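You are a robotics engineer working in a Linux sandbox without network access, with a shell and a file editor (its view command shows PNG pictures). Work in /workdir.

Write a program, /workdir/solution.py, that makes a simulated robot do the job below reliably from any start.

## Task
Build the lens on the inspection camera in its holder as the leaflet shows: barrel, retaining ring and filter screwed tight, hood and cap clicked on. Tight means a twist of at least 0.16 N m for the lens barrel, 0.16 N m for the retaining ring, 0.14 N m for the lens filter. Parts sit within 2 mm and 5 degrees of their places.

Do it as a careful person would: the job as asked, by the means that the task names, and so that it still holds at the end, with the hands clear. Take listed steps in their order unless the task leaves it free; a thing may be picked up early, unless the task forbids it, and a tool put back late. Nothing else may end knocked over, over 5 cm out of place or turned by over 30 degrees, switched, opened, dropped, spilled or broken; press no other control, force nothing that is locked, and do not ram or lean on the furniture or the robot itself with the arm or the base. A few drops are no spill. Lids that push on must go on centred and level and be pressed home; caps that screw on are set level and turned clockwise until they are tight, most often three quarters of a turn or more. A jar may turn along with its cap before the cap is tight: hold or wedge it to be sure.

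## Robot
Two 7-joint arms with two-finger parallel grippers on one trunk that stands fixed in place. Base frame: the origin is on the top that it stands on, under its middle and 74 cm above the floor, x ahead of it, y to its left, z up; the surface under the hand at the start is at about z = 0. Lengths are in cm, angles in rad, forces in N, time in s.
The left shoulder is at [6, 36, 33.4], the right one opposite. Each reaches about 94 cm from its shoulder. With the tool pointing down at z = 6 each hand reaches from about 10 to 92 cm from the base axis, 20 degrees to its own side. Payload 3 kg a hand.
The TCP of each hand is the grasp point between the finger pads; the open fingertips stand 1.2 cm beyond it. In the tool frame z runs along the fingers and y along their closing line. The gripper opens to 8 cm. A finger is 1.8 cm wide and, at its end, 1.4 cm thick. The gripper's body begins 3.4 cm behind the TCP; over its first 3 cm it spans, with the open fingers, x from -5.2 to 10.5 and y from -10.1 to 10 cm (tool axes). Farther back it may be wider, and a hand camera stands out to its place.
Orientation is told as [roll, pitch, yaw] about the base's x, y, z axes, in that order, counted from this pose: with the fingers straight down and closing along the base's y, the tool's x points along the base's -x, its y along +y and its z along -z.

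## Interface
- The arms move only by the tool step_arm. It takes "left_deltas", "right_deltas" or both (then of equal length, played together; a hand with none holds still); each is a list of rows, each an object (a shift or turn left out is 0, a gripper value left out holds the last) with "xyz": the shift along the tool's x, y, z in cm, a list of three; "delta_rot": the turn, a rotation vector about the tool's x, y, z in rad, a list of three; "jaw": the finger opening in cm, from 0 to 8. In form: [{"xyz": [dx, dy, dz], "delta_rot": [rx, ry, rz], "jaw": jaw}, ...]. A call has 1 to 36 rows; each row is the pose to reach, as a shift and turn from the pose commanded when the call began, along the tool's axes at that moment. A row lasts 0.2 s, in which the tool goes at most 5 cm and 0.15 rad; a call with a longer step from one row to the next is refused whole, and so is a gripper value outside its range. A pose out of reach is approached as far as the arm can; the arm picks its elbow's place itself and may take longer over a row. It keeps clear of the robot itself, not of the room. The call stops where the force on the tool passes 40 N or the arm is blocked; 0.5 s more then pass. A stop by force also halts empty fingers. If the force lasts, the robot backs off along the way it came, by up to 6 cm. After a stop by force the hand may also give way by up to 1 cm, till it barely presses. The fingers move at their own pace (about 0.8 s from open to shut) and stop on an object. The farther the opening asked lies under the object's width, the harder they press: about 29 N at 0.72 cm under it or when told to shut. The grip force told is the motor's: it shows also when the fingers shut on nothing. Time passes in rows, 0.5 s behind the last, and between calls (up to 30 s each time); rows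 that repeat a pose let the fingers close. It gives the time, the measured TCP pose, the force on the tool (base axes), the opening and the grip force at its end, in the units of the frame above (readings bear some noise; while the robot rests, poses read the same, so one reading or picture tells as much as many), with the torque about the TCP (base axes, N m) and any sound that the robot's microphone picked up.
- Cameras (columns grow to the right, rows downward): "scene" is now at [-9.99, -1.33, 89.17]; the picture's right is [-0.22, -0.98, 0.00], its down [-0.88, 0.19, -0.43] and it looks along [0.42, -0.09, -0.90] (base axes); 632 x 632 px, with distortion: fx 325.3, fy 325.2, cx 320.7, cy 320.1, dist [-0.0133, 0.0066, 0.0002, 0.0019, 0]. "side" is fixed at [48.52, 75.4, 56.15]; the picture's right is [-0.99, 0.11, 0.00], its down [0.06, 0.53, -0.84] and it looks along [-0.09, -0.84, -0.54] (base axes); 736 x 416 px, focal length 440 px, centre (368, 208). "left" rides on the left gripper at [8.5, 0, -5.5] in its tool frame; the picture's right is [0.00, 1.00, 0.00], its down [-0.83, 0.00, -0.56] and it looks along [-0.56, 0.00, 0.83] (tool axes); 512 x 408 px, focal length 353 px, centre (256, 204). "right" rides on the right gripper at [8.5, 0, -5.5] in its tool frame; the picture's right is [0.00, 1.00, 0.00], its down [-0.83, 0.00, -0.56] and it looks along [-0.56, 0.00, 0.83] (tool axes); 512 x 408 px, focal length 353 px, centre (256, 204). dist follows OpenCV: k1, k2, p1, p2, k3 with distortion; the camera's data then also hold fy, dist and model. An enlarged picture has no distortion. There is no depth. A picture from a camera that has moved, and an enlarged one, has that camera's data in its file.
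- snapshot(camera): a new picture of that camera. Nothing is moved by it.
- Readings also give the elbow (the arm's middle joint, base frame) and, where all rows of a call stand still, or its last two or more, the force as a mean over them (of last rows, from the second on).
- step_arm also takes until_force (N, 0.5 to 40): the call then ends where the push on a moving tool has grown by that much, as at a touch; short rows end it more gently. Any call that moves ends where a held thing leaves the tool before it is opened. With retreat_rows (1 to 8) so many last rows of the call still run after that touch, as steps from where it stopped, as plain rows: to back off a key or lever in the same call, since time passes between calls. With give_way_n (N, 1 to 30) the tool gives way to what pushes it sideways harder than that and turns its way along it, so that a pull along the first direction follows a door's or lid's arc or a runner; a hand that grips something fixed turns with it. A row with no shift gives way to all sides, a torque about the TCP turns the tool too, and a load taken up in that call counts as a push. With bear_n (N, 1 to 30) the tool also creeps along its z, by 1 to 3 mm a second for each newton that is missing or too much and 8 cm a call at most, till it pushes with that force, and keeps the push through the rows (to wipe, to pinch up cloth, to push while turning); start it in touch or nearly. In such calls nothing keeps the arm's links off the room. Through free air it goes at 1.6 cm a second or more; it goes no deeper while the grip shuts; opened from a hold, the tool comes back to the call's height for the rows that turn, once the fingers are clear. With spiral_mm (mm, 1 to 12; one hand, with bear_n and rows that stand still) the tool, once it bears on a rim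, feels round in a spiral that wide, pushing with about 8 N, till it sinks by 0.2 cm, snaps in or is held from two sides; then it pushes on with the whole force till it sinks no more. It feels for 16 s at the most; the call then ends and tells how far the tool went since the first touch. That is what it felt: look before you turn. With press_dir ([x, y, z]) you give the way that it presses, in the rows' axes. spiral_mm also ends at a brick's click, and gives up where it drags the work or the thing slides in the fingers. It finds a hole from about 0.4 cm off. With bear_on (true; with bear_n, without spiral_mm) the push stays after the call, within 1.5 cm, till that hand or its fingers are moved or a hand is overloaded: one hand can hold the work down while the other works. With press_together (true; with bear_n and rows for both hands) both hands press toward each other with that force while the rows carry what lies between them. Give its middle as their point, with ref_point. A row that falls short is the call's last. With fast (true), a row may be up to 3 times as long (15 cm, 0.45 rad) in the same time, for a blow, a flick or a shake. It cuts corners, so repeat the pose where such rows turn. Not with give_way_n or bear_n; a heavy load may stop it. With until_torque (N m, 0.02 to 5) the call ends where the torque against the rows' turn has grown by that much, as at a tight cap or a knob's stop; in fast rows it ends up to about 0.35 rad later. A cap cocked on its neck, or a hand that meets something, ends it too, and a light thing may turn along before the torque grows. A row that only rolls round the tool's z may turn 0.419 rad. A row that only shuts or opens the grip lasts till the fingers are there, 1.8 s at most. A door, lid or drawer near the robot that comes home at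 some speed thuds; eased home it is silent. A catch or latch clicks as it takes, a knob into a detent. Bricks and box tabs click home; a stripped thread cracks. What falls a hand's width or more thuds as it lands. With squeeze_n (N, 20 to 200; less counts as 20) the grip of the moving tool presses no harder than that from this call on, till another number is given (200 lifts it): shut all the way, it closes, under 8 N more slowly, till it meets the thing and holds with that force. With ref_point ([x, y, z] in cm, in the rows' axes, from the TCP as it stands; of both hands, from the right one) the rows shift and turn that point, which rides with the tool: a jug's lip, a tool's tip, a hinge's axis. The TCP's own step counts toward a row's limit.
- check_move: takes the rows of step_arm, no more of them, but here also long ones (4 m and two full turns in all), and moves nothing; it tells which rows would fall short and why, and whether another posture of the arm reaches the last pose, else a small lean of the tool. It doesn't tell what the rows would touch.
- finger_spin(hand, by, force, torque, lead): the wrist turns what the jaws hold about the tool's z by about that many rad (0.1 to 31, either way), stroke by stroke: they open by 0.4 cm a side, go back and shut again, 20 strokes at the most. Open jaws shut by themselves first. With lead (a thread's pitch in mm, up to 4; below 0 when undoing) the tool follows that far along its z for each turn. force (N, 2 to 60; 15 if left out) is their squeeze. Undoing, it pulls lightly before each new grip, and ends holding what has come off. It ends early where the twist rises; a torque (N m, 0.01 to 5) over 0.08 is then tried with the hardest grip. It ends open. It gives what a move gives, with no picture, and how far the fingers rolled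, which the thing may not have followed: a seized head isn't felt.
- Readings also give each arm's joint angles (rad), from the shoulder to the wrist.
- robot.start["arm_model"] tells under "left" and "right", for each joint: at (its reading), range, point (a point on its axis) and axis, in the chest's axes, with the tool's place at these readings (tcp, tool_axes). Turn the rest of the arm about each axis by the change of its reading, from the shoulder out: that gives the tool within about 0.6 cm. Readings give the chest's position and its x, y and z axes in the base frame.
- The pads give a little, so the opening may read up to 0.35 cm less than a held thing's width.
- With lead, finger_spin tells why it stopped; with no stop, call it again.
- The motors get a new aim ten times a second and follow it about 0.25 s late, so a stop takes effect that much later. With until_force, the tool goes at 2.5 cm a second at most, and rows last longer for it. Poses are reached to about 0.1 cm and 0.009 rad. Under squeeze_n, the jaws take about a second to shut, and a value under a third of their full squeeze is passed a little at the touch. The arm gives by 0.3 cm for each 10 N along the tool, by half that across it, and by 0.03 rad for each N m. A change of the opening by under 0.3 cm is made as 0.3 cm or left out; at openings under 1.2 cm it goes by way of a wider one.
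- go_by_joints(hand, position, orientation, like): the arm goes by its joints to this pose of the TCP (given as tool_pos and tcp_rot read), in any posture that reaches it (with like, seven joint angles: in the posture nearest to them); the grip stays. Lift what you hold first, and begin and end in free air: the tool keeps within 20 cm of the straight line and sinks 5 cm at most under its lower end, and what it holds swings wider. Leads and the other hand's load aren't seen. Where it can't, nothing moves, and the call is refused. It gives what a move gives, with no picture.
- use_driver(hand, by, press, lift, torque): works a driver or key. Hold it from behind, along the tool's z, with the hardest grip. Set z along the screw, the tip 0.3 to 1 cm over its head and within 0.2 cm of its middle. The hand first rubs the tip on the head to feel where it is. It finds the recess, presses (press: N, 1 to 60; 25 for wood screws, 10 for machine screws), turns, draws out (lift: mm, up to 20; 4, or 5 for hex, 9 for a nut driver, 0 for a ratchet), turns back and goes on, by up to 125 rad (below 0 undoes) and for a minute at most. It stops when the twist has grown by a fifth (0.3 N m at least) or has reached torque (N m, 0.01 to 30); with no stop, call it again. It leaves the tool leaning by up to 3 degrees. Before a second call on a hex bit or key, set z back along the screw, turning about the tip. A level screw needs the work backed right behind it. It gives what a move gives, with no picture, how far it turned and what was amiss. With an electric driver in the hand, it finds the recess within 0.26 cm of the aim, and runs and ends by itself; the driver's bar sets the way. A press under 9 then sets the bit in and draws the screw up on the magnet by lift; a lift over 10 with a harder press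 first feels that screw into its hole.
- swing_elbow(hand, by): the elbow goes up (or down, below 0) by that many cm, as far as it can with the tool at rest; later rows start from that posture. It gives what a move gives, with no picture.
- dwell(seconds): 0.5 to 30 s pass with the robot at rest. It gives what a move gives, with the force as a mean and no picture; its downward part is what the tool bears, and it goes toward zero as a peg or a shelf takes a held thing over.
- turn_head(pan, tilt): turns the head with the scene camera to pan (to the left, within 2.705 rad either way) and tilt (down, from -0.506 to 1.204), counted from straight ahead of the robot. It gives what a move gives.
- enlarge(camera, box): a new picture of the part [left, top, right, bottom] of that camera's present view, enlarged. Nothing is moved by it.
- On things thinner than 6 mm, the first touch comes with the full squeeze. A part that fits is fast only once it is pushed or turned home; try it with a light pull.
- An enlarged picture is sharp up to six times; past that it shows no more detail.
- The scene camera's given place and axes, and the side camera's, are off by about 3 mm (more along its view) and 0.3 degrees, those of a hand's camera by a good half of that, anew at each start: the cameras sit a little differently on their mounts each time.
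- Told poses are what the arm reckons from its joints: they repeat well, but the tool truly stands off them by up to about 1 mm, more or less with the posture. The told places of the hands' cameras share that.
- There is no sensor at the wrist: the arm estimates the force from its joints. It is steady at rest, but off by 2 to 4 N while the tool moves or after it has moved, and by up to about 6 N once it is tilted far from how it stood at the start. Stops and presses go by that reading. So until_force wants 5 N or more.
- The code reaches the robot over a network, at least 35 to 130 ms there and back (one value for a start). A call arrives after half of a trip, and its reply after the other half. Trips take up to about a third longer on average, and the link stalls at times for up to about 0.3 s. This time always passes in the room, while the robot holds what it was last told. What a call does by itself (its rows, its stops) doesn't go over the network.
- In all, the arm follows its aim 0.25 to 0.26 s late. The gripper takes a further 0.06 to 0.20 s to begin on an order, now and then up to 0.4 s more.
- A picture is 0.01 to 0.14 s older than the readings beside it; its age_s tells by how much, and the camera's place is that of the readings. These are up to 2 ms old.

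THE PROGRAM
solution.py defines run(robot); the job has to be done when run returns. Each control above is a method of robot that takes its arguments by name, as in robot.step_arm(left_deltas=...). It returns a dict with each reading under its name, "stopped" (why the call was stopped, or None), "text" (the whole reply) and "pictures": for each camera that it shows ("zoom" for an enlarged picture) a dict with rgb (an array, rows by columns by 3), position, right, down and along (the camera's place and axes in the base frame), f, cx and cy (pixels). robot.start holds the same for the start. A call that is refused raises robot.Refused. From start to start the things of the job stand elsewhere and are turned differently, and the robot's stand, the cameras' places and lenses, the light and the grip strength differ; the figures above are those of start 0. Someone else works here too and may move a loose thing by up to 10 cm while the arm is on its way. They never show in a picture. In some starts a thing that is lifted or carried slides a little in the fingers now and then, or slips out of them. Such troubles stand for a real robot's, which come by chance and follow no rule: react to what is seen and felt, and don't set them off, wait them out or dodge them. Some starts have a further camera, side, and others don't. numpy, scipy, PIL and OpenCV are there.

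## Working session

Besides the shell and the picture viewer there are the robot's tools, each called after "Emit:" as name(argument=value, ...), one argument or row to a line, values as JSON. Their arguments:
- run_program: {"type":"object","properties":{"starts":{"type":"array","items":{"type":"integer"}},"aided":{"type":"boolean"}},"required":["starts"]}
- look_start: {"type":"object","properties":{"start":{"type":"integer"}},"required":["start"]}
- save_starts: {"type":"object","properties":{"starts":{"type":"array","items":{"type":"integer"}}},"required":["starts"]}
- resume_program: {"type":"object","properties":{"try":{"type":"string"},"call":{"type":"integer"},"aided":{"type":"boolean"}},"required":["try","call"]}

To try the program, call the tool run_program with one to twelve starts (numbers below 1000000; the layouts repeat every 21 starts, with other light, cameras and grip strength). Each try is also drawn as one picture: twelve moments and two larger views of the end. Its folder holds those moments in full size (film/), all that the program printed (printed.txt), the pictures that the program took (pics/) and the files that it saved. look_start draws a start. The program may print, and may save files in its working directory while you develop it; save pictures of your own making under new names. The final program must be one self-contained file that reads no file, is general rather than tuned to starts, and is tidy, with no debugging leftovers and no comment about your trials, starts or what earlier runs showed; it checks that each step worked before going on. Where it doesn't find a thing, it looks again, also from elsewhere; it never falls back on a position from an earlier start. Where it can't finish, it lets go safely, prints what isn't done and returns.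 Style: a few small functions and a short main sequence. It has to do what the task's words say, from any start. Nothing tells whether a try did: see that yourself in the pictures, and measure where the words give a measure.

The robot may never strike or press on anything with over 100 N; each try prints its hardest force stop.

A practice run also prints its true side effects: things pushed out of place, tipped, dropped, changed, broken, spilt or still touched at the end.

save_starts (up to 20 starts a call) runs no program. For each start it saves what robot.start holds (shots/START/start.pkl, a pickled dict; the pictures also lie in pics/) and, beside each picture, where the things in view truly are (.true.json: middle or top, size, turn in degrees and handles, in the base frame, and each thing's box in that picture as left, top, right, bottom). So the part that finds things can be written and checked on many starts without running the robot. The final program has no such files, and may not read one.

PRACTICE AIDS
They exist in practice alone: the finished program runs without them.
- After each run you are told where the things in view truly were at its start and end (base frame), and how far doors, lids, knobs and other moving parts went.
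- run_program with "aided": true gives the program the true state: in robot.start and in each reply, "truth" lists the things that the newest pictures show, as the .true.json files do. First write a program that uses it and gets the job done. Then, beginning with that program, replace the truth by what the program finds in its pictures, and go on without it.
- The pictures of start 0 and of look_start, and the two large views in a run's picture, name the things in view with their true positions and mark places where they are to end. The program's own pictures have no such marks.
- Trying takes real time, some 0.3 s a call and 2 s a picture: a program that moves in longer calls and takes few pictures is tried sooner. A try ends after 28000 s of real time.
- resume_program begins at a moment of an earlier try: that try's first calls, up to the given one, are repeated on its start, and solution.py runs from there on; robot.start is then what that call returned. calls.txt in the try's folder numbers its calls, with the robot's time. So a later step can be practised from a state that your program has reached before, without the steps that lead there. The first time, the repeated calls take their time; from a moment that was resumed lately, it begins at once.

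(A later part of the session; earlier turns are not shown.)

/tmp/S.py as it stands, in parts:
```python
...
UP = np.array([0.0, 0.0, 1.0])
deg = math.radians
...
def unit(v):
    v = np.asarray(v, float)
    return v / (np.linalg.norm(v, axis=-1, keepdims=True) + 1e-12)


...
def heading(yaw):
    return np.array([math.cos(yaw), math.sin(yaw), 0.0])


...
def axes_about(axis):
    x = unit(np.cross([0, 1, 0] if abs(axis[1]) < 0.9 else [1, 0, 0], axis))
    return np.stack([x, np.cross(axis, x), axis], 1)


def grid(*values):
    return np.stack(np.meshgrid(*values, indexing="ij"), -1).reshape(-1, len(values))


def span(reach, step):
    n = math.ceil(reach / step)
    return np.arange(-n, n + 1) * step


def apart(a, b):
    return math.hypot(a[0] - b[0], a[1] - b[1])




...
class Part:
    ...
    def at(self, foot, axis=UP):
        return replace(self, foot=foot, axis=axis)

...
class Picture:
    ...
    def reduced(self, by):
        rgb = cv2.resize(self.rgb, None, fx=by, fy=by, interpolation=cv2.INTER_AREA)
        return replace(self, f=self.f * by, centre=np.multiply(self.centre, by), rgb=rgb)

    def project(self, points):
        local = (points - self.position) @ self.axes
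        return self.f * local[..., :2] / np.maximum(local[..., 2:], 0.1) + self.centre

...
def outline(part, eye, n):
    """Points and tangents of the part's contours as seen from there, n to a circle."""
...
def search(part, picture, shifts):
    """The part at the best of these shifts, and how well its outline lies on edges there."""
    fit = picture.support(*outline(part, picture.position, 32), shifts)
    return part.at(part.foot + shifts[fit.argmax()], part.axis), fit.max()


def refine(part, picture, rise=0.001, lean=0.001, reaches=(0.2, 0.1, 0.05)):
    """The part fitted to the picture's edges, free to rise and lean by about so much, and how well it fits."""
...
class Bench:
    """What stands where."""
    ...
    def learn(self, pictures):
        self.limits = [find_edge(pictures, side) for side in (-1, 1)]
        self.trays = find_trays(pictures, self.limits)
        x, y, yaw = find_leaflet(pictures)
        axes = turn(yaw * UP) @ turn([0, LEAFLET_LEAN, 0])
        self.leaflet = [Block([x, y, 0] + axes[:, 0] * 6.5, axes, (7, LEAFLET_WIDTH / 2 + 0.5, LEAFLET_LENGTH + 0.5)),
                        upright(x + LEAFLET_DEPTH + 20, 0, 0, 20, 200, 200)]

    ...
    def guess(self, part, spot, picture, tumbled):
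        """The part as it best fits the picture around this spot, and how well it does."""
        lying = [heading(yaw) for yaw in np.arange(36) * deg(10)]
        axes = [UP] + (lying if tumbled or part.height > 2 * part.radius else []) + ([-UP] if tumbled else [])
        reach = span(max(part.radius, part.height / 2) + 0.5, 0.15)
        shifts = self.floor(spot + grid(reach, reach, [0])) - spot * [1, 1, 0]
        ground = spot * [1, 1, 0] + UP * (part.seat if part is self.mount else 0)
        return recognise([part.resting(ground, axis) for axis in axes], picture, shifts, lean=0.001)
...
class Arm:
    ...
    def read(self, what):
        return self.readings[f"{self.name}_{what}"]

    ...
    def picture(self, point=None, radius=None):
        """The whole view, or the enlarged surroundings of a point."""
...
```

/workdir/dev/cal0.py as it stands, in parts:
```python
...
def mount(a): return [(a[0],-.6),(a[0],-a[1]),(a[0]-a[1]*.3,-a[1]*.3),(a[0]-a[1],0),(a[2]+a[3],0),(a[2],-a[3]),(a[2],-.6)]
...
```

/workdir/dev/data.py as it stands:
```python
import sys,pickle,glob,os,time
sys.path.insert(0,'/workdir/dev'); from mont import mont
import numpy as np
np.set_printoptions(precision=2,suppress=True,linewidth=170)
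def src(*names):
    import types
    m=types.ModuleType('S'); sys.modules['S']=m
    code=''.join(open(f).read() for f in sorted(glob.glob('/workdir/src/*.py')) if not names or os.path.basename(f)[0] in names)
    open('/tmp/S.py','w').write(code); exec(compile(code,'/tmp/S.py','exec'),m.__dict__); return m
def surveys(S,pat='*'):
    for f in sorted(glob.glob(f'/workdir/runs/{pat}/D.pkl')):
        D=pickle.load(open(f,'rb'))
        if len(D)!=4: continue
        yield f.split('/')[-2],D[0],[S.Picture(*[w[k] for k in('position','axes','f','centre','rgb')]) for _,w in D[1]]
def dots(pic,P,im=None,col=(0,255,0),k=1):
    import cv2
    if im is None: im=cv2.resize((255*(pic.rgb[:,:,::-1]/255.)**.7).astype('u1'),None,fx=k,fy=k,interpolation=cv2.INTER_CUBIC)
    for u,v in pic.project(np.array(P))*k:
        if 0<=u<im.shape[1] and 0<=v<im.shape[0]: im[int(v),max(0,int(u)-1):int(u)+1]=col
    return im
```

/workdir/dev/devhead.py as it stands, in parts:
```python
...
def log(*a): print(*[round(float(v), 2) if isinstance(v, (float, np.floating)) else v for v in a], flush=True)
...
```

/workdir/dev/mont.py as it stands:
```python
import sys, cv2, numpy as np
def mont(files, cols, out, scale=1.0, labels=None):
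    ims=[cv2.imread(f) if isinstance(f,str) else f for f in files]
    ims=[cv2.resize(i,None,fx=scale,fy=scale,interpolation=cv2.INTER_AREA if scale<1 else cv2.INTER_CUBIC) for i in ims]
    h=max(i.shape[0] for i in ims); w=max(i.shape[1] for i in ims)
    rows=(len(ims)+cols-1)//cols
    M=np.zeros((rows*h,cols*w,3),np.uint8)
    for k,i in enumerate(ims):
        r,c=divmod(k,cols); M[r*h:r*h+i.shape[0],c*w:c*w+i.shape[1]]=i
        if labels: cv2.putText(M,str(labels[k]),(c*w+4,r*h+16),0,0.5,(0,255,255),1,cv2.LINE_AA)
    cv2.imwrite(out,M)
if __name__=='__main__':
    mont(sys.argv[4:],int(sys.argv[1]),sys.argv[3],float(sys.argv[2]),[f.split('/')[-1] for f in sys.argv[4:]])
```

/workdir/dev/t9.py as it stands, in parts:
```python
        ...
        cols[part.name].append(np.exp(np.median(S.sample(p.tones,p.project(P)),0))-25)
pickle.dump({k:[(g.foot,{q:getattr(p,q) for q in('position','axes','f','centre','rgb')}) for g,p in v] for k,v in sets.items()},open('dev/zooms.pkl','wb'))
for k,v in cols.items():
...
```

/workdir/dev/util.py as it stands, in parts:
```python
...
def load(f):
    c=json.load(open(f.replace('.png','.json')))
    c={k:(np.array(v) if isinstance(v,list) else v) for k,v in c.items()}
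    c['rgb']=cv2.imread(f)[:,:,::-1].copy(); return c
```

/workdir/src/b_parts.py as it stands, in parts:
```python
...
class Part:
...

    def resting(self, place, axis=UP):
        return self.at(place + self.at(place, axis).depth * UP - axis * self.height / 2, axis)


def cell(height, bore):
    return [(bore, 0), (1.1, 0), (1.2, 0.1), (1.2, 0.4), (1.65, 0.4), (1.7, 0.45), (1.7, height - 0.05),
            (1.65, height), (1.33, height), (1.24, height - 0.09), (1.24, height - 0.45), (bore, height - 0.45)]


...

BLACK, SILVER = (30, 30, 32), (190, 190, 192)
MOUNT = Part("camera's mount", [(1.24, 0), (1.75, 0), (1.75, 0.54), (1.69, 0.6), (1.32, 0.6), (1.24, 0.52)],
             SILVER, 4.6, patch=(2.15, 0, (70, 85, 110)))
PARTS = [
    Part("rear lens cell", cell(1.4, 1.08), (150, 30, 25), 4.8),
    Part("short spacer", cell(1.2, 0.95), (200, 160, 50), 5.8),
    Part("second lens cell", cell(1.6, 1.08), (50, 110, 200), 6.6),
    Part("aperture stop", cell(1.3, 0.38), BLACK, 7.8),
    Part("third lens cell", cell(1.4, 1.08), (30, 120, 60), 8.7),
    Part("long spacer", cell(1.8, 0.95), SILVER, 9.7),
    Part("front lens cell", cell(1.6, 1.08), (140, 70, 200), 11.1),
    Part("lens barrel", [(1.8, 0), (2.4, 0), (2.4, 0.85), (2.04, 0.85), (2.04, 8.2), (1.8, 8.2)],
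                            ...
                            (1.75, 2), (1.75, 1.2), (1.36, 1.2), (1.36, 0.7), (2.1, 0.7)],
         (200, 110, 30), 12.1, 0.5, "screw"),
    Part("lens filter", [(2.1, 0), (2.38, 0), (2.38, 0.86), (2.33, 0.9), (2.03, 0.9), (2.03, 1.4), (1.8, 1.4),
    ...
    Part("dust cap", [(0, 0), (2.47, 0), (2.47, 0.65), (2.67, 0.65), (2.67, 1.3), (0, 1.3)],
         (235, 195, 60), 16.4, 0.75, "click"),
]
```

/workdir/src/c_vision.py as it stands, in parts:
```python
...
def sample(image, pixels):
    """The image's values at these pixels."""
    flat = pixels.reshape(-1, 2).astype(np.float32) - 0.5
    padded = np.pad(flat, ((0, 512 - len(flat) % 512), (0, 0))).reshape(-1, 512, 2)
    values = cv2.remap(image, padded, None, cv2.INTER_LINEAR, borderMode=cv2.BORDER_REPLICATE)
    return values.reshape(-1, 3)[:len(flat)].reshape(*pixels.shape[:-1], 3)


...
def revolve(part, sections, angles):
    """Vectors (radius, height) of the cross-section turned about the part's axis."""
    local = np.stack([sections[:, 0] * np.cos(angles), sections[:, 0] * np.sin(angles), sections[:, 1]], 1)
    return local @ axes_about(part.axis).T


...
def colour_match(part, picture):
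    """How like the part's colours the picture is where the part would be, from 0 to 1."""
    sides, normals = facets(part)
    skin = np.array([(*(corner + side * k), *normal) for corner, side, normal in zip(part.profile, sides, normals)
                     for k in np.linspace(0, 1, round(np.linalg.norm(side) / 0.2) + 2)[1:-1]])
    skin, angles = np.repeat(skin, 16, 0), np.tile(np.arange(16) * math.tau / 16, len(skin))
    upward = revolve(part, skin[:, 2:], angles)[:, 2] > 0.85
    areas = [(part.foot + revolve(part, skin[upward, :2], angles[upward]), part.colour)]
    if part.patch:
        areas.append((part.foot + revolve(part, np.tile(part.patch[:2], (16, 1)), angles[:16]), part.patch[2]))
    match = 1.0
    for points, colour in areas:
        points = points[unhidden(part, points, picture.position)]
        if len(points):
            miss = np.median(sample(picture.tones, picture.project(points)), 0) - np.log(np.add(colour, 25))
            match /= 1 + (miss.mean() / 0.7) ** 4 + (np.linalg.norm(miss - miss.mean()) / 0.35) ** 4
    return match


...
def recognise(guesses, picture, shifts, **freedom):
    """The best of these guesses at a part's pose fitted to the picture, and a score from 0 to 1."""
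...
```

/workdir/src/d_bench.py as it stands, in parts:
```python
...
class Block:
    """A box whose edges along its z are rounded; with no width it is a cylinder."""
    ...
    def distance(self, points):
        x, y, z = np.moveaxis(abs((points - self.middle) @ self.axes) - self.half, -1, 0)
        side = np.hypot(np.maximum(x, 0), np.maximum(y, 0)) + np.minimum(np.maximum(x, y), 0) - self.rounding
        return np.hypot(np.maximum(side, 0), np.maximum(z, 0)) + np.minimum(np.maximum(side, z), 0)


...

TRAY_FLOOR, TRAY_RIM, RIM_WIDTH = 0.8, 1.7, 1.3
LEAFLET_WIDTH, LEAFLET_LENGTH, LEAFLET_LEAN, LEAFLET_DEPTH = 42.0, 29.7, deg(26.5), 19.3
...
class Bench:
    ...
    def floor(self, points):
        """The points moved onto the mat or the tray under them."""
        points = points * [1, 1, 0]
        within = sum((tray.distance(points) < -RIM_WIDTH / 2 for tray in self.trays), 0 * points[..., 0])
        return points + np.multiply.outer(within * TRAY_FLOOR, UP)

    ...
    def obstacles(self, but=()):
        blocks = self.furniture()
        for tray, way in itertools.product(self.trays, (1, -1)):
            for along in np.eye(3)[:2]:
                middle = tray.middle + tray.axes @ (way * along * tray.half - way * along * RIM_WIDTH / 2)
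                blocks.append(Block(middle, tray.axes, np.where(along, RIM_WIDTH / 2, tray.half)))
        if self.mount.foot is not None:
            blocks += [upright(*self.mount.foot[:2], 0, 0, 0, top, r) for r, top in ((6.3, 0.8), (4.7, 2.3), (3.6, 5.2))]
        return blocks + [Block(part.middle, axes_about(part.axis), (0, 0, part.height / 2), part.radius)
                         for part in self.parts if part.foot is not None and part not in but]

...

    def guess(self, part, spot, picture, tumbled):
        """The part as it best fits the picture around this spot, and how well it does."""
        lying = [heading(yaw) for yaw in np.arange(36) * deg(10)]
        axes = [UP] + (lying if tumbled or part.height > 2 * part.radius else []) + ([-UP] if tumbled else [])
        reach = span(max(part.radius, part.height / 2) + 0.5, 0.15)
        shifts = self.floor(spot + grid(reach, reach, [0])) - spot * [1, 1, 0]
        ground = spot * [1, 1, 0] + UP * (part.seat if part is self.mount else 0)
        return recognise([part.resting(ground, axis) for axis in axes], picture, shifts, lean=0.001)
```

View /workdir/out/a.png

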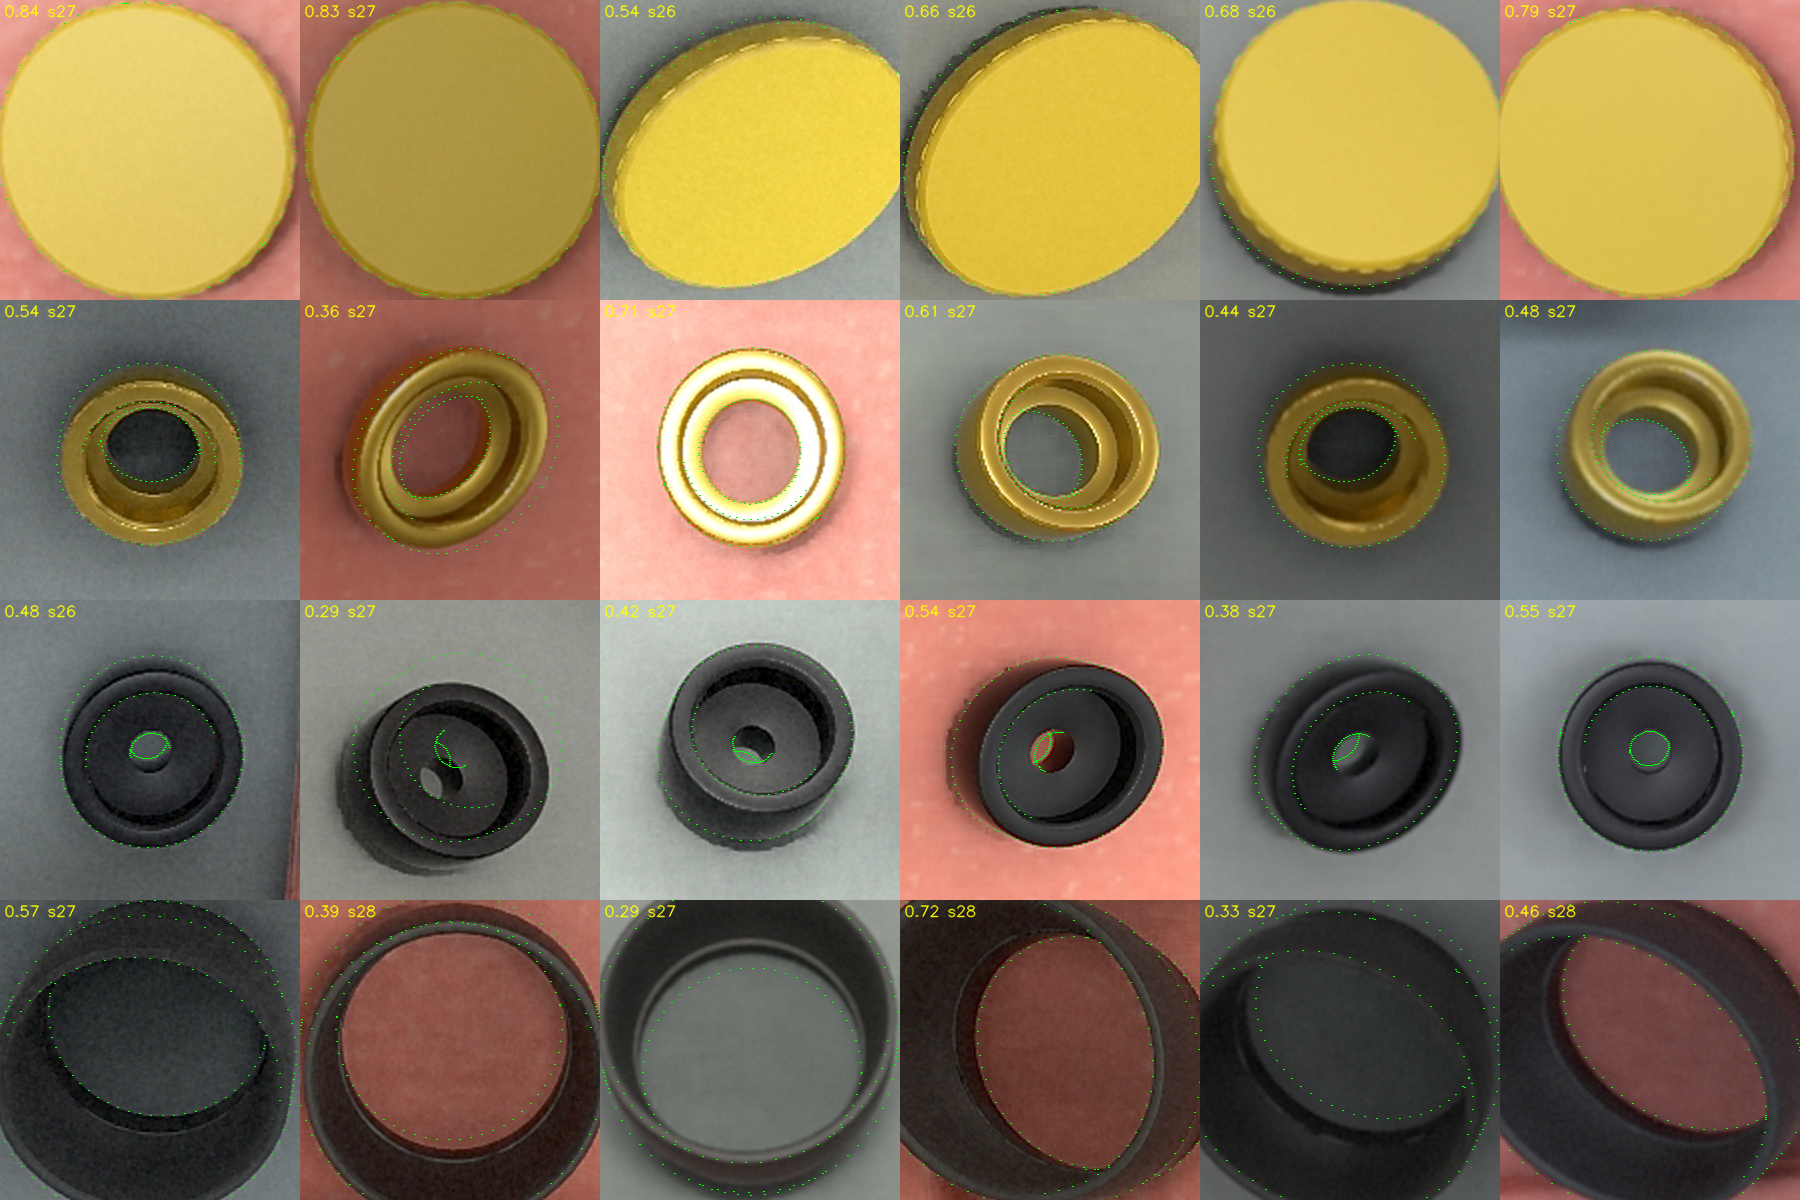

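```bash
cd /workdir && python3 - <<'EOF'
import pickle,glob,json,collections
D=collections.defaultdict(lambda: collections.defaultdict(list))
for n in range(21):
    for f in glob.glob(f'shots/{n}/pics/*.true.json'):
        J=json.load(open(f))
        for t in (J if isinstance(J,list) else J.get('things',J)):
            if 'size' in t and n not in D[t['name']][tuple(t['size'])]: D[t['name']][tuple(t['size'])].append(n)
for k,v in D.items(): print(k,dict(v))
EOF
```

```text
rear lens cell {(3.4, 3.4, 1.4): [0, 1, 2, 3, 4, 5, 6, 7, 8, 9, 10, 11, 12, 13, 14, 15, 16, 17, 18, 19, 20]}
short spacer {(3.4, 3.4, 1.2): [0, 1, 2, 3, 4, 5, 6, 7, 8, 9, 10, 11, 12, 13, 14, 15, 16, 17, 18, 19, 20]}
second lens cell {(3.4, 3.4, 1.6): [0, 1, 2, 3, 4, 5, 6, 7, 8, 9, 10, 11, 12, 13, 14, 15, 16, 17, 18, 19, 20]}
aperture stop {(3.4, 3.4, 1.3): [0, 1, 2, 3, 4, 5, 6, 7, 8, 9, 10, 11, 12, 13, 14, 15, 16, 17, 18, 19, 20]}
third lens cell {(3.4, 3.4, 1.4): [0, 1, 2, 3, 4, 5, 6, 7, 8, 9, 10, 11, 12, 13, 14, 15, 16, 17, 18, 19, 20]}
long spacer {(3.4, 3.4, 1.8): [0, 1, 2, 3, 4, 5, 6, 7, 8, 9, 10, 11, 12, 13, 14, 15, 16, 17, 18, 19, 20]}
front lens cell {(3.4, 3.4, 1.6): [0, 1, 2, 3, 4, 5, 6, 7, 8, 9, 10, 11, 12, 13, 14, 15, 16, 17, 18, 19, 20]}
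iris ring {(4.7, 4.7, 1.4): [0, 1, 2, 3, 4, 5, 6, 7, 8, 9, 10, 11, 12, 13, 14, 15, 16, 17, 18, 19, 20]}
scale ring {(4.7, 4.7, 1.2): [0, 1, 2, 3, 4, 5, 6, 7, 8, 9, 10, 11, 12, 13, 14, 15, 16, 17, 18, 19, 20]}
focus ring {(4.7, 4.7, 3.6): [0, 1, 2, 3, 4, 5, 6, 7, 8, 9, 10, 11, 12, 13, 14, 15, 16, 17, 18, 19, 20]}
lens barrel {(4.7, 4.7, 8.2): [0, 1, 2, 3, 4, 5, 6, 7, 8, 9, 10, 11, 12, 13, 14, 15, 16, 17, 18, 19, 20]}
retaining ring {(4.7, 4.7, 2.0): [0, 1, 2, 3, 4, 5, 6, 7, 8, 9, 10, 11, 12, 13, 14, 15, 16, 17, 18, 19, 20]}
lens filter {(4.7, 4.7, 1.4): [0, 1, 2, 3, 4, 5, 6, 7, 8, 9, 10, 11, 12, 13, 14, 15, 16, 17, 18, 19, 20]}
lens hood {(5.4, 5.4, 2.6): [0, 1, 2, 3, 4, 5, 6, 7, 8, 9, 10, 11, 12, 13, 14, 15, 16, 17, 18, 19, 20]}
dust cap {(5.3, 5.3, 1.3): [0, 1, 2, 3, 4, 5, 6, 7, 8, 9, 10, 11, 12, 13, 14, 15, 16, 17, 18, 19, 20]}
kit tray {(35.0, 21.0, 1.7): [0, 8], (33.0, 21.0, 1.7): [1, 9]}
leaflet {(42.0, 19.3, 26.5): [2, 3, 4, 5, 6, 7, 10, 11, 12, 13, 14, 15, 16, 17, 18, 19, 20]}
```

```bash
cd /workdir && cat > dev/t10.py <<'EOF'
from fake import *
import cv2,math
S=src()
Z=pickle.load(open('dev/zooms.pkl','rb')); ims=[]; lab=[]
for name in sys.argv[1:]:
    part=[p for p in S.PARTS if p.name==name][0]
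    for foot,z in Z[name][-6:]:
        p=S.Picture(**z); r=S.span(1,.1)
        g,_=S.search(part.at(foot),p.reduced(.5),S.grid(r,r,[0])); g,fit=S.refine(g,p)
        best=(fit,g,0)
        d=S.unit(g.middle-p.position)
        for k in (-2,-1.5,-1,-.5,.5,1,1.5,2):
            h,f2=S.refine(g.at(g.foot+d*k),p)
            if f2>best[0]: best=(f2,h,k)
        P,Tn=S.outline(g,p.position,60); im=dots(p,P,k=1.5); u,v=(p.project(g.middle)*1.5).astype(int)
        im=np.pad(im,((150,150),(150,150),(0,0)))[v:v+300,u:u+300]; ims.append(im); lab.append(f'{fit:.2f} best {best[0]:.2f} k{best[2]} f{p.f:.0f}')
mont(ims,6,'out/a.png',1,lab)
EOF
python3 dev/t10.py "dust cap" "short spacer" "aperture stop" "lens hood"
```

```text
(no output)
```

View /workdir/out/a.png

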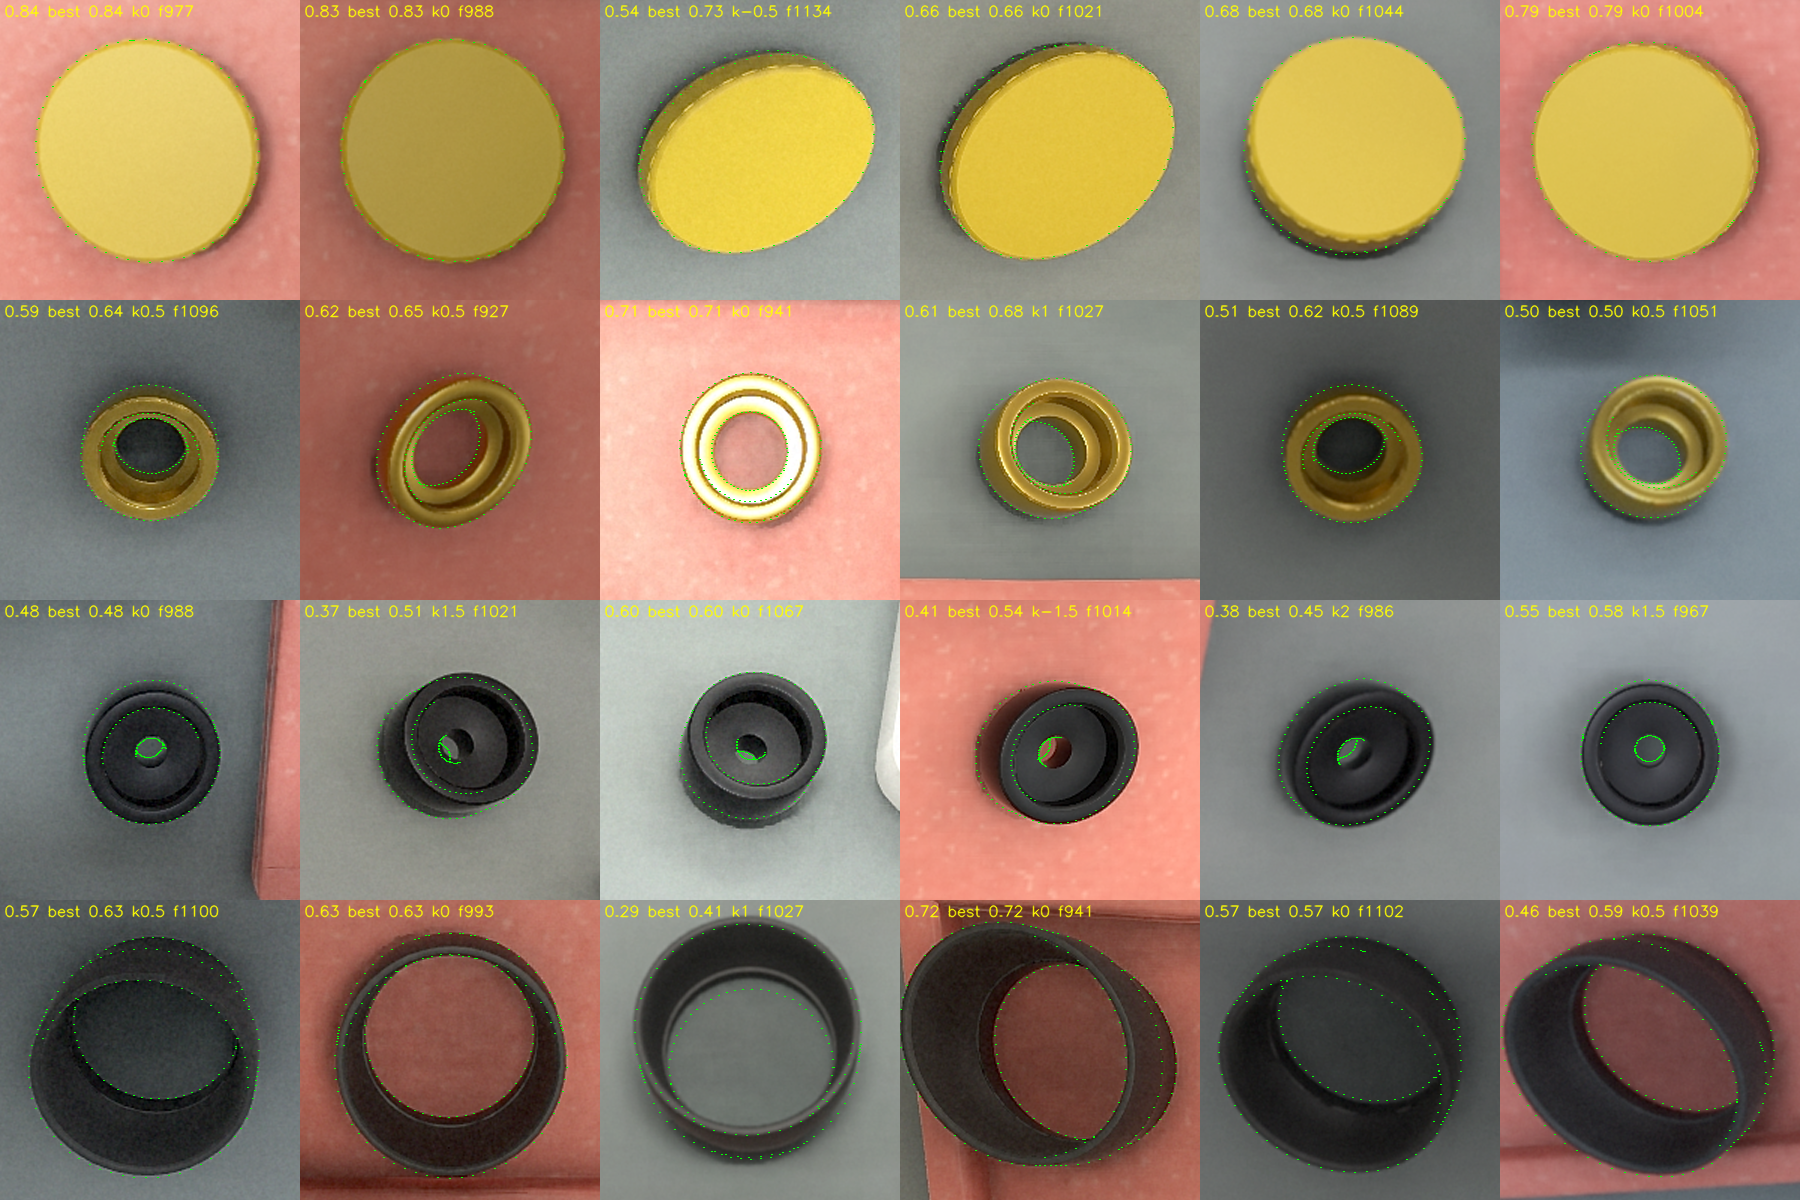

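```bash
cd /workdir && cat dev/cal0.py | head -60; cat runs/006_start15/printed.txt | head -60
```

```text
import sys; sys.path.insert(0,'dev')
import pickle
from fit0 import *
from lib0 import DOWN
from mont import mont
from scipy.optimize import least_squares
np.set_printoptions(precision=3,suppress=True,linewidth=160)
D=pickle.load(open('runs/008_start17/D.pkl','rb'))
def mount(a): return [(a[0],-.6),(a[0],-a[1]),(a[0]-a[1]*.3,-a[1]*.3),(a[0]-a[1],0),(a[2]+a[3],0),(a[2],-a[3]),(a[2],-.6)]
def fixc(c,x):
    C=np.stack([c['right'],c['down'],c['along']],1); C2=C@Rot.from_rotvec(x[3:6]).as_matrix()
    prep(c); return dict(c,position=c['position']+C@x[:3],right=C2[:,0],down=C2[:,1],along=C2[:,2])
ims=[]
for h in('right','left'):
    V=[d for d in D if d[0]=='mount' and d[1]==h]
    for _,_,c,r in V:
        R=Rot.from_euler('xyz',r[h+'_tcp_rot']).as_matrix()@DOWN
        print(R.T@(c['position']-r[h+'_tool_pos']),end=' ')
    print()
    x=np.r_[np.zeros(6),30.8,-7.8,5.2,1.72,.1,1.25,.12]
    for reach in(25,15,10,6,4,3,3):
        obs=[]
        for _,_,c,r in V:
            cc=fixc(c,x); P,T,K=outline(mount(x[9:]),cc['position']-x[6:9])
            ok=(K>=1)&(K==K.round())&(K<=5); P,T,K=P[ok],T[ok],K[ok].astype(int)
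            e,n,w=edges(cc,P+x[6:9],T,reach); obs.append((c,unit(P[:,:2]),K,e,n,w))
        def res(x,split=False):
            pr=np.array(mount(x[9:])); out=[]
            for c,u,K,e,n,w in obs:
                P=np.c_[u*pr[K,:1],pr[K,1]]+x[6:9]; out.append(((proj(fixc(c,x),P)-e)*n).sum(1)*np.sqrt(w))
            return out if split else np.r_[np.concatenate(out),x[:3]/.3,x[3:6]/.003,(x[9:]-[1.72,.1,1.25,.12])/(.001 if reach>9 else .03)]
        x=least_squares(res,x,loss='cauchy',f_scale=reach/4,x_scale=[1]*3+[.05]*3+[1]*7).x
    print(h,x,[float(np.round(np.median(abs(r)),2)) for r in res(x,True)])
    # single view fits
    for (c,u,K,e,n,w) in obs:
        pr=np.array(mount(x[9:])); cc=fixc(c,x)
        f=lambda p:((proj(cc,np.c_[u*pr[K,:1],pr[K,1]]+p)-e)*n).sum(1)*np.sqrt(w)
        p=least_squares(f,x[6:9],loss='cauchy').x; p2=least_squares(lambda q:f(np.r_[q,x[8]]),x[6:8],loss='cauchy').x
        print('  ',p-x[6:9],p2-x[6:8])
    for k in(1,5):
        c=fixc(V[k][2],x); P,T,K=outline(mount(x[9:]),c['position']-x[6:9]); ims.append(draw(c,P+x[6:9]))
mont(ims,4,'out/l.png')
(array([ 0.   , -0.041,  0.056]), array([ 0.0094,  0.004 , -0.002 ]))
iris ring [4.7, 4.7, 1.4] gap 4.64 20.0 [ 47.13 -36.6    1.97]
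scale ring [4.7, 4.7, 1.2] gap 4.57 20.6 [ 35.91 -62.09   1.84]
focus ring [4.7, 4.7, 3.6] gap 4.61 19.3 [ 41.37 -11.86   4.22]
lens filter [4.7, 4.7, 1.4] gap 4.64 19.5 [ 51.98 -47.45   1.48]
third lens cell [3.4, 3.4, 1.4] gap 3.31 20.4 [16.98 -8.46  2.04]
STOP stopped in row 4 (right hand): the force on the tool changed by as much as was asked; the commanded pose now lies on the row's line, as far along as the tool got
short spacer [3.4, 3.4, 1.2] gap 3.28 19.8 [26.79 -2.45  2.93]
(array([-0.06 , -0.009, -0.074]), array([-0.0044, -0.0028, -0.0039]))
rear lens cell [3.4, 3.4, 1.4] gap 3.28 19.9 [37.96 18.72  2.76]
second lens cell [3.4, 3.4, 1.6] gap 3.31 20.2 [46.92 29.12  2.19]
aperture stop [3.4, 3.4, 1.3] gap 3.28 18.4 [46.07  4.63  1.89]
dust cap [5.3, 5.3, 1.3] gap 0.0 0.0 [12.87  3.09  3.65]
```

```bash
cd /workdir && python3 - <<'EOF'
s=open('src/c_vision.py').read()
s=s.replace("""    upward = revolve(part, skin[:, 2:], angles)[:, 2] > 0.85
""","""    upward = (revolve(part, skin[:, 2:], angles)[:, 2] > 0.85) & (skin[:, 0] > 0.65 * part.radius)
""")
s=s.replace("""            miss = np.median(sample(picture.tones, picture.project(points)), 0) - np.log(np.add(colour, 25))
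            match /= 1 + (miss.mean() / 0.7) ** 4 + (np.linalg.norm(miss - miss.mean()) / 0.35) ** 4
""","""            seen = np.median(sample(picture.tones, picture.project(points)), 0)
            shades = np.log(np.minimum(np.outer(np.geomspace(0.4, 2, 20), colour), 255) + 25)
            match /= 1 + (np.linalg.norm(seen - shades, axis=1).min() / 0.3) ** 4
""")
open('src/c_vision.py','w').write(s)
s=open('src/b_parts.py').read()
s=s.replace("BLACK, SILVER = (30, 30, 32), (190, 190, 192)","BLACK, SILVER = (26, 26, 26), (175, 175, 175)")
s=s.replace("cell(1.4, 1.08), (150, 30, 25)","cell(1.4, 0), (125, 29, 23)").replace("(200, 160, 50), 5.8","(150, 115, 35), 5.8").replace("cell(1.6, 1.08), (50, 110, 200)","cell(1.6, 0), (38, 80, 155)")
s=s.replace("cell(1.4, 1.08), (30, 120, 60)","cell(1.4, 0), (34, 110, 54)").replace("cell(1.6, 1.08), (140, 70, 200)","cell(1.6, 0), (105, 58, 128)").replace("(200, 110, 30)","(190, 105, 22)").replace("(235, 195, 60)","(205, 168, 48)")
open('src/b_parts.py','w').write(s)
EOF
cat > dev/t11.py <<'EOF'
from fake import *
import cv2,math
S=src(); ims=[]; lab=[]
for f in sorted(glob.glob(f'runs/013_*/D.pkl')):
    T,W,Z,_=pickle.load(open(f,'rb')); b=S.Bench(); b.learn([S.Picture(**w) for _,w in W])
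    R=sorted([(*b.guess(b.mount,s,S.Picture(**z),False),S.Picture(**z)) for _,s,z in Z],key=lambda r:-r[1])
    for g,sc,p in R[:3]:
        P,Tn=S.outline(g,p.position,60); im=dots(p,P); u,v=(p.project(g.middle)).astype(int)
        ims.append(np.pad(im,((150,150),(150,150),(0,0)))[v:v+300,u:u+300]); lab.append(f'{sc:.2f} {g.foot}')
mont(ims,6,'out/a.png',1,lab)
EOF
python3 dev/t11.py
```

```text
(no output)
```

View /workdir/out/a.png

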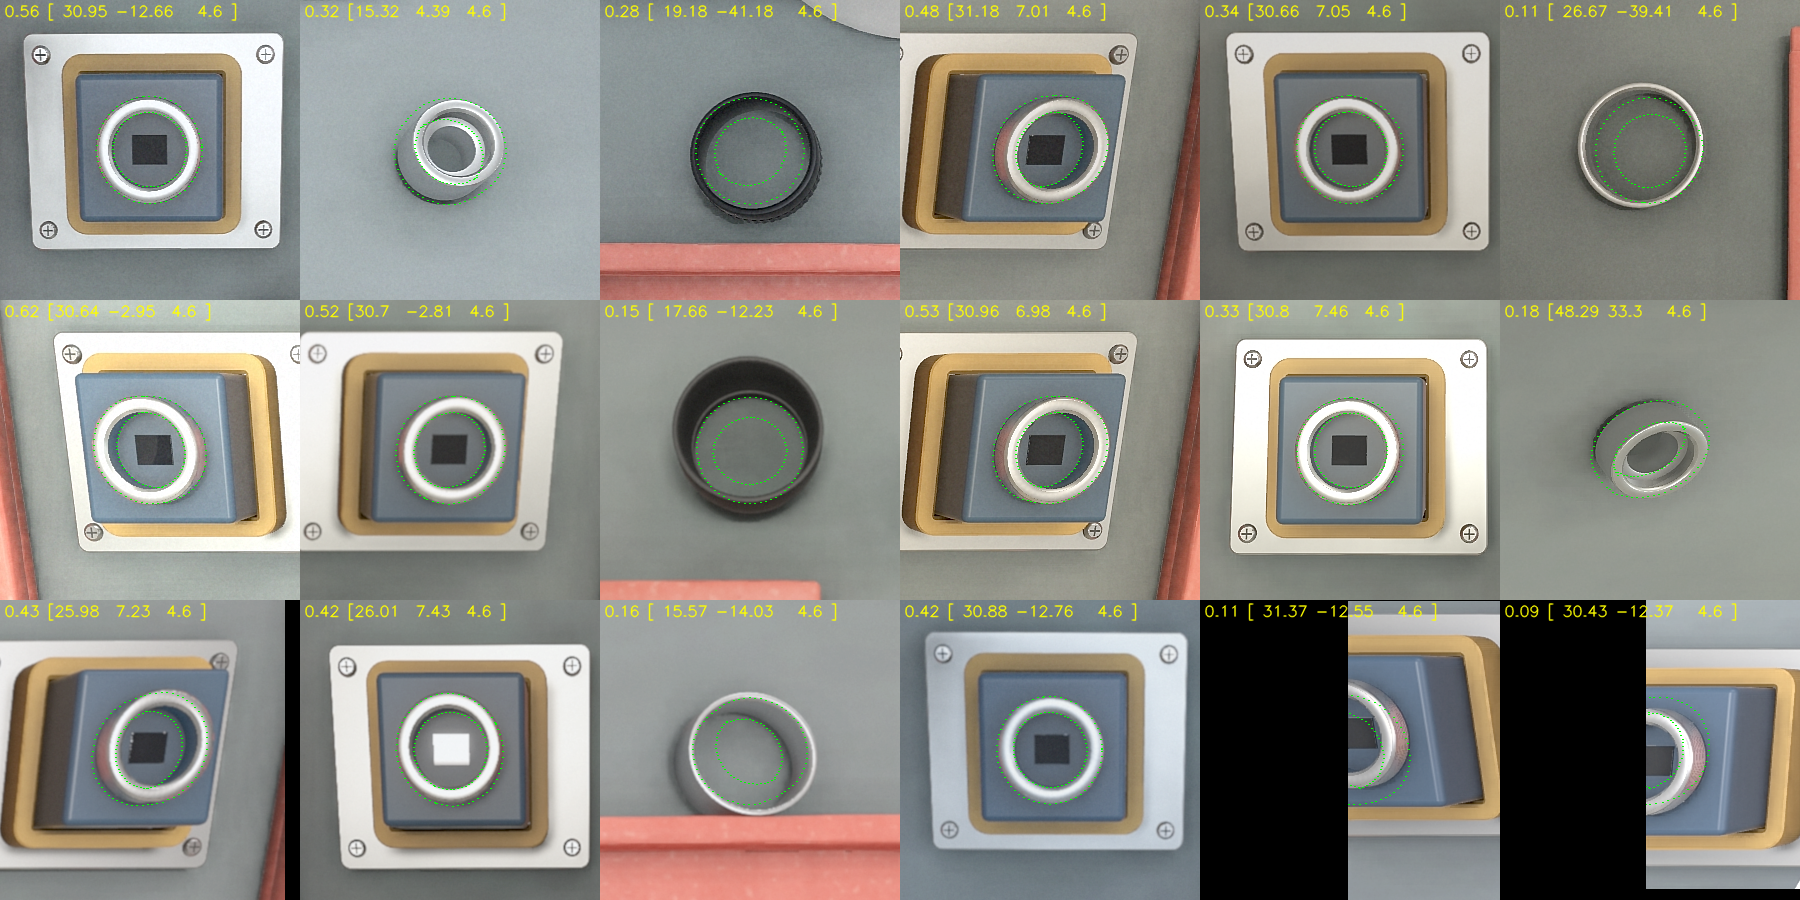

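```bash
cd /workdir && python3 - <<'EOF'
s=open('src/c_vision.py').read()
s=s.replace("""            seen = np.median(sample(picture.tones, picture.project(points)), 0)
            shades = np.log(np.minimum(np.outer(np.geomspace(0.4, 2, 20), colour), 255) + 25)
            match /= 1 + (np.linalg.norm(seen - shades, axis=1).min() / 0.3) ** 4
""","""            shades = np.log(np.minimum(np.outer(np.geomspace(0.4, 2, 20), colour), 255) + 25)
            misses = np.linalg.norm(sample(picture.tones, picture.project(points))[:, None] - shades, axis=2).min(1)
            match /= 1 + (np.quantile(misses, 0.4) / 0.27) ** 4
""")
open('src/c_vision.py','w').write(s)
s=open('src/b_parts.py').read()
s=s.replace("patch=(2.15, 0, (70, 85, 110))","patch=(3.3, -2.4, (170, 135, 75))")
s=s.replace('''    def resting(self''','''    def lying(self, yaw):
        """Its axis when it lies on its side."""
        return min((unit(heading(yaw) + slope * UP) for slope in span(0.06, 0.015)), key=lambda a: self.at(UP, a).depth)

    def resting(self''')
open('src/b_parts.py','w').write(s)
s=open('src/d_bench.py').read()
s=s.replace('''TRAY_FLOOR, TRAY_RIM''','''def body(part):
    return Block(part.middle, axes_about(part.axis), (0, 0, part.height / 2), part.radius)


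TRAY_FLOOR, TRAY_RIM''',1)
s=s.replace('''        return blocks + [Block(part.middle, axes_about(part.axis), (0, 0, part.height / 2), part.radius)
                         for part in self.parts if part.foot is not None and part not in but]''','''        return blocks + [body(part) for part in self.parts if part.foot is not None and part not in but]''')
s=s[:s.index('    def guess(')]+'''    def loose(self):
        return [part for part in self.parts if part not in self.built]

    def guess(self, part, spot, picture, reach, tumbled=False):
        """The part as it best fits the picture around this spot, and how well it does."""
        axes = [UP, -UP] if tumbled else [UP]
        if tumbled or part.height > 2 * part.radius:
            axes += [part.lying(yaw) for yaw in np.arange(36) * deg(10)]
        spot, steps = spot * [1, 1, 0], span(reach, 0.15)
        shifts = self.floor(spot + grid(steps, steps, [0])) - spot
        if part is self.mount:
            shifts[:, 2] = part.seat
        return recognise([part.resting(spot, axis) for axis in axes], picture, shifts)

    def assign(self, sightings):
        """Gives each loose part one of the places where something was seen, so that all together fit best."""
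        parts, places, best = self.loose(), [], {}
        for part, seen, score in sorted(sightings, key=lambda sighting: -sighting[2]):
            if score > 0.15 and apart(seen.middle, self.mount.foot) > 5:
                k = next((k for k, place in enumerate(places) if place.distance(seen.middle) < 0.7), len(places))
                places[k:k + 1] = places[k:k + 1] or [body(seen)]
                best.setdefault((part, k), (seen, score))
        scores = [[best.get((part, k), (None, 0))[1] for k in range(len(places) + len(parts))] for part in parts]
        for part, k in zip(parts, linear_sum_assignment(scores, maximize=True)[1]):
            part.move_to(best.get((part, k), [None])[0])
'''
open('src/d_bench.py','w').write(s)
s=open('src/b_parts.py').read()
s=s.replace('''    def lying(self''','''    def move_to(self, seen):
        self.foot, self.axis = (seen.foot, seen.axis) if seen else (None, None)

    def lying(self''')
open('src/b_parts.py','w').write(s)
EOF
cat > dev/t7.py <<'EOF'
from fake import *
S=src(); S.log=print
pat=sys.argv[1]
for f in sorted(glob.glob(f'runs/{pat}/D.pkl')):
    T,W,Z,_=pickle.load(open(f,'rb')); b=S.Bench()
    b.learn([S.Picture(**w) for _,w in W]); t=time.time()
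    Zs=[(s,S.Picture(**z)) for _,s,z in Z]
    res=[(part,*b.guess(part,s,pic,max(part.radius,part.height/2)+.5)) for s,pic in Zs for part in [b.mount]+b.parts]
    m=sorted([r for r in res if r[0] is b.mount],key=lambda r:-r[2]); b.mount.move_to(m[0][1])
    print(f,len(Zs),round(time.time()-t,1),'mount',[(round(float(r[2]),2),round(S.apart(r[1].foot,m[0][1].foot),1)) for r in m[:4]])
    b.assign([r for r in res if r[0] is not b.mount])
    def who(g):
        d,n=min((S.apart(g.middle,t['centre']),n) for n,t in T.items())
        return n[:10] if d<3 else '-'
    for part in b.parts:
        rs=sorted([r for r in res if r[0] is part],key=lambda r:-r[2]); tr=np.array(T[part.name]['centre'])
        good=[r for r in rs if np.linalg.norm(r[1].middle-tr)<0.8]; bad=[r for r in rs if not any(r is q for q in good)]
        ok=part.foot is not None and np.linalg.norm(part.middle-tr)<0.8
        if not ok or not good or good[0][2]<0.4 or bad[0][2]>good[0][2]-.1:
            print(f'  {part.name:17s}','ok ' if ok else 'WRONG',f'{good[0][2]:.2f} {good[0][1].middle-tr}' if good else '  MISSING', ' | ',[(round(float(r[2]),2),who(r[1])) for r in bad[:3]])
EOF
(python3 dev/t7.py '013_start[025]' > /tmp/a.txt &  python3 dev/t7.py '013_start[18]*' >/tmp/b.txt;  python3 dev/t7.py '012_start13' >>/tmp/b.txt; wait); cat /tmp/a.txt /tmp/b.txt
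```

```text
runs/013_start0/D.pkl 30 28.9 mount [(0.57, 0.0), (0.0, 14.3), (0.0, 14.9), (0.0, 8.6)]
  second lens cell  ok  0.33 [ 0.34  0.03 -0.  ]  |  [(0.0, 'focus ring'), (0.0, 'focus ring'), (0.0, 'aperture s')]
  aperture stop     ok  0.47 [ 0.11  0.12 -0.05]  |  [(0.4, 'lens hood'), (0.28, 'focus ring'), (0.25, '-')]
  lens barrel       ok  0.35 [0.14 0.37 0.05]  |  [(0.2, '-'), (0.15, '-'), (0.03, 'aperture s')]
  retaining ring    ok  0.39 [0.18 0.19 0.  ]  |  [(0.15, 'dust cap'), (0.02, 'dust cap'), (0.0, 'focus ring')]
runs/013_start2/D.pkl 34 33.3 mount [(0.55, 0.0), (0.43, 0.5), (0.09, 34.5), (0.04, 33.4)]
  aperture stop     ok  0.28 [ 0.15 -0.19 -0.05]  |  [(0.4, '-'), (0.05, '-'), (0.03, 'iris ring')]
  long spacer       ok  0.34 [-0.17 -0.1   0.  ]  |  [(0.31, '-'), (0.31, '-'), (0.29, '-')]
  retaining ring    ok  0.32 [ 0.    0.25 -0.  ]  |  [(0.2, 'dust cap'), (0.0, '-'), (0.0, '-')]
runs/013_start5/D.pkl 36 35.0 mount [(0.52, 0.0), (0.44, 0.2), (0.11, 36.7), (0.09, 13.0)]
  aperture stop     ok  0.38 [ 0.08  0.09 -0.05]  |  [(0.25, 'lens barre'), (0.21, 'lens hood'), (0.18, '-')]
  long spacer       ok  0.29 [-0.45 -0.   -0.  ]  |  [(0.27, '-'), (0.26, '-'), (0.25, '-')]
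  lens barrel       ok  0.38 [ 0.31 -0.02  0.05]  |  [(0.24, '-'), (0.17, 'lens barre'), (0.13, '-')]
  scale ring        ok  0.40 [0.11 0.   0.  ]  |  [(0.38, 'lens filte'), (0.24, '-'), (0.23, '-')]
  retaining ring    ok  0.37 [ 0.11  0.01 -0.  ]  |  [(0.08, 'dust cap'), (0.0, 'aperture s'), (0.0, 'lens hood')]
  lens filter       WRONG   MISSING  |  [(0.06, 'aperture s'), (0.02, 'second len'), (0.0, 'lens hood')]
runs/013_start1/D.pkl 32 31.2 mount [(0.46, 0.0), (0.43, 0.5), (0.15, 34.1), (0.06, 32.0)]
  aperture stop     ok  0.37 [ 0.58 -0.34 -0.05]  |  [(0.37, '-'), (0.35, '-'), (0.31, 'focus ring')]
  iris ring         ok  0.54 [ 0.33  0.05 -0.  ]  |  [(0.46, 'focus ring'), (0.46, 'focus ring'), (0.43, 'lens hood')]
  retaining ring    WRONG 0.14 [ 0.3   0.21 -0.  ]  |  [(0.04, 'dust cap'), (0.0, 'focus ring'), (0.0, 'second len')]
  lens filter       ok  0.39 [ 0.36  0.18 -0.  ]  |  [(0.05, '-'), (0.04, 'front lens'), (0.04, 'lens barre')]
runs/013_start10/D.pkl 35 34.3 mount [(0.64, 0.0), (0.57, 0.2), (0.16, 20.5), (0.11, 33.7)]
  short spacer      WRONG   MISSING  |  [(0.23, 'dust cap'), (0.04, 'retaining '), (0.04, 'focus ring')]
  aperture stop     ok  0.26 [ 0.18 -0.07 -0.05]  |  [(0.25, '-'), (0.16, 'focus ring'), (0.09, 'lens hood')]
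  third lens cell   ok  0.37 [-0.11  0.09 -0.  ]  |  [(0.03, '-'), (0.0, 'focus ring'), (0.0, 'focus ring')]
  long spacer       WRONG 0.55 [-0.15 -0.09 -0.  ]  |  [(0.55, 'short spac'), (0.35, '-'), (0.31, '-')]
  scale ring        ok  0.42 [-0.15 -0.01  0.  ]  |  [(0.58, 'lens filte'), (0.33, '-'), (0.26, '-')]
  retaining ring    ok  0.21 [-0.06 -0.14  0.  ]  |  [(0.18, 'dust cap'), (0.0, 'focus ring'), (0.0, 'third lens')]
  lens hood         ok  0.28 [ 0.06 -0.    0.  ]  |  [(0.22, 'focus ring'), (0.2, 'lens barre'), (0.11, 'focus ring')]
runs/013_start8/D.pkl 32 31.3 mount [(0.39, 0.0), (0.11, 28.9), (0.1, 0.6), (0.1, 0.6)]
  retaining ring    ok  0.16 [ 0.09  0.14 -0.  ]  |  [(0.07, 'dust cap'), (0.0, 'lens hood'), (0.0, 'lens hood')]
runs/012_start13/D.pkl 37 34.3 mount [(0.54, 0.0), (0.49, 0.4), (0.09, 33.7), (0.07, 43.3)]
  aperture stop     ok  0.39 [ 0.18 -0.14 -0.05]  |  [(0.34, 'focus ring'), (0.26, 'focus ring'), (0.23, '-')]
  lens barrel       ok  0.31 [ 0.05 -0.15  0.05]  |  [(0.21, '-'), (0.07, '-'), (0.03, '-')]
  retaining ring    ok  0.33 [-0.12 -0.19 -0.  ]  |  [(0.04, 'dust cap'), (0.03, 'dust cap'), (0.0, 'lens hood')]
  lens filter       ok  0.29 [ 0.11 -0.02  0.  ]  |  [(0.0, 'lens hood'), (0.0, 'lens hood'), (0.0, 'short spac')]
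```

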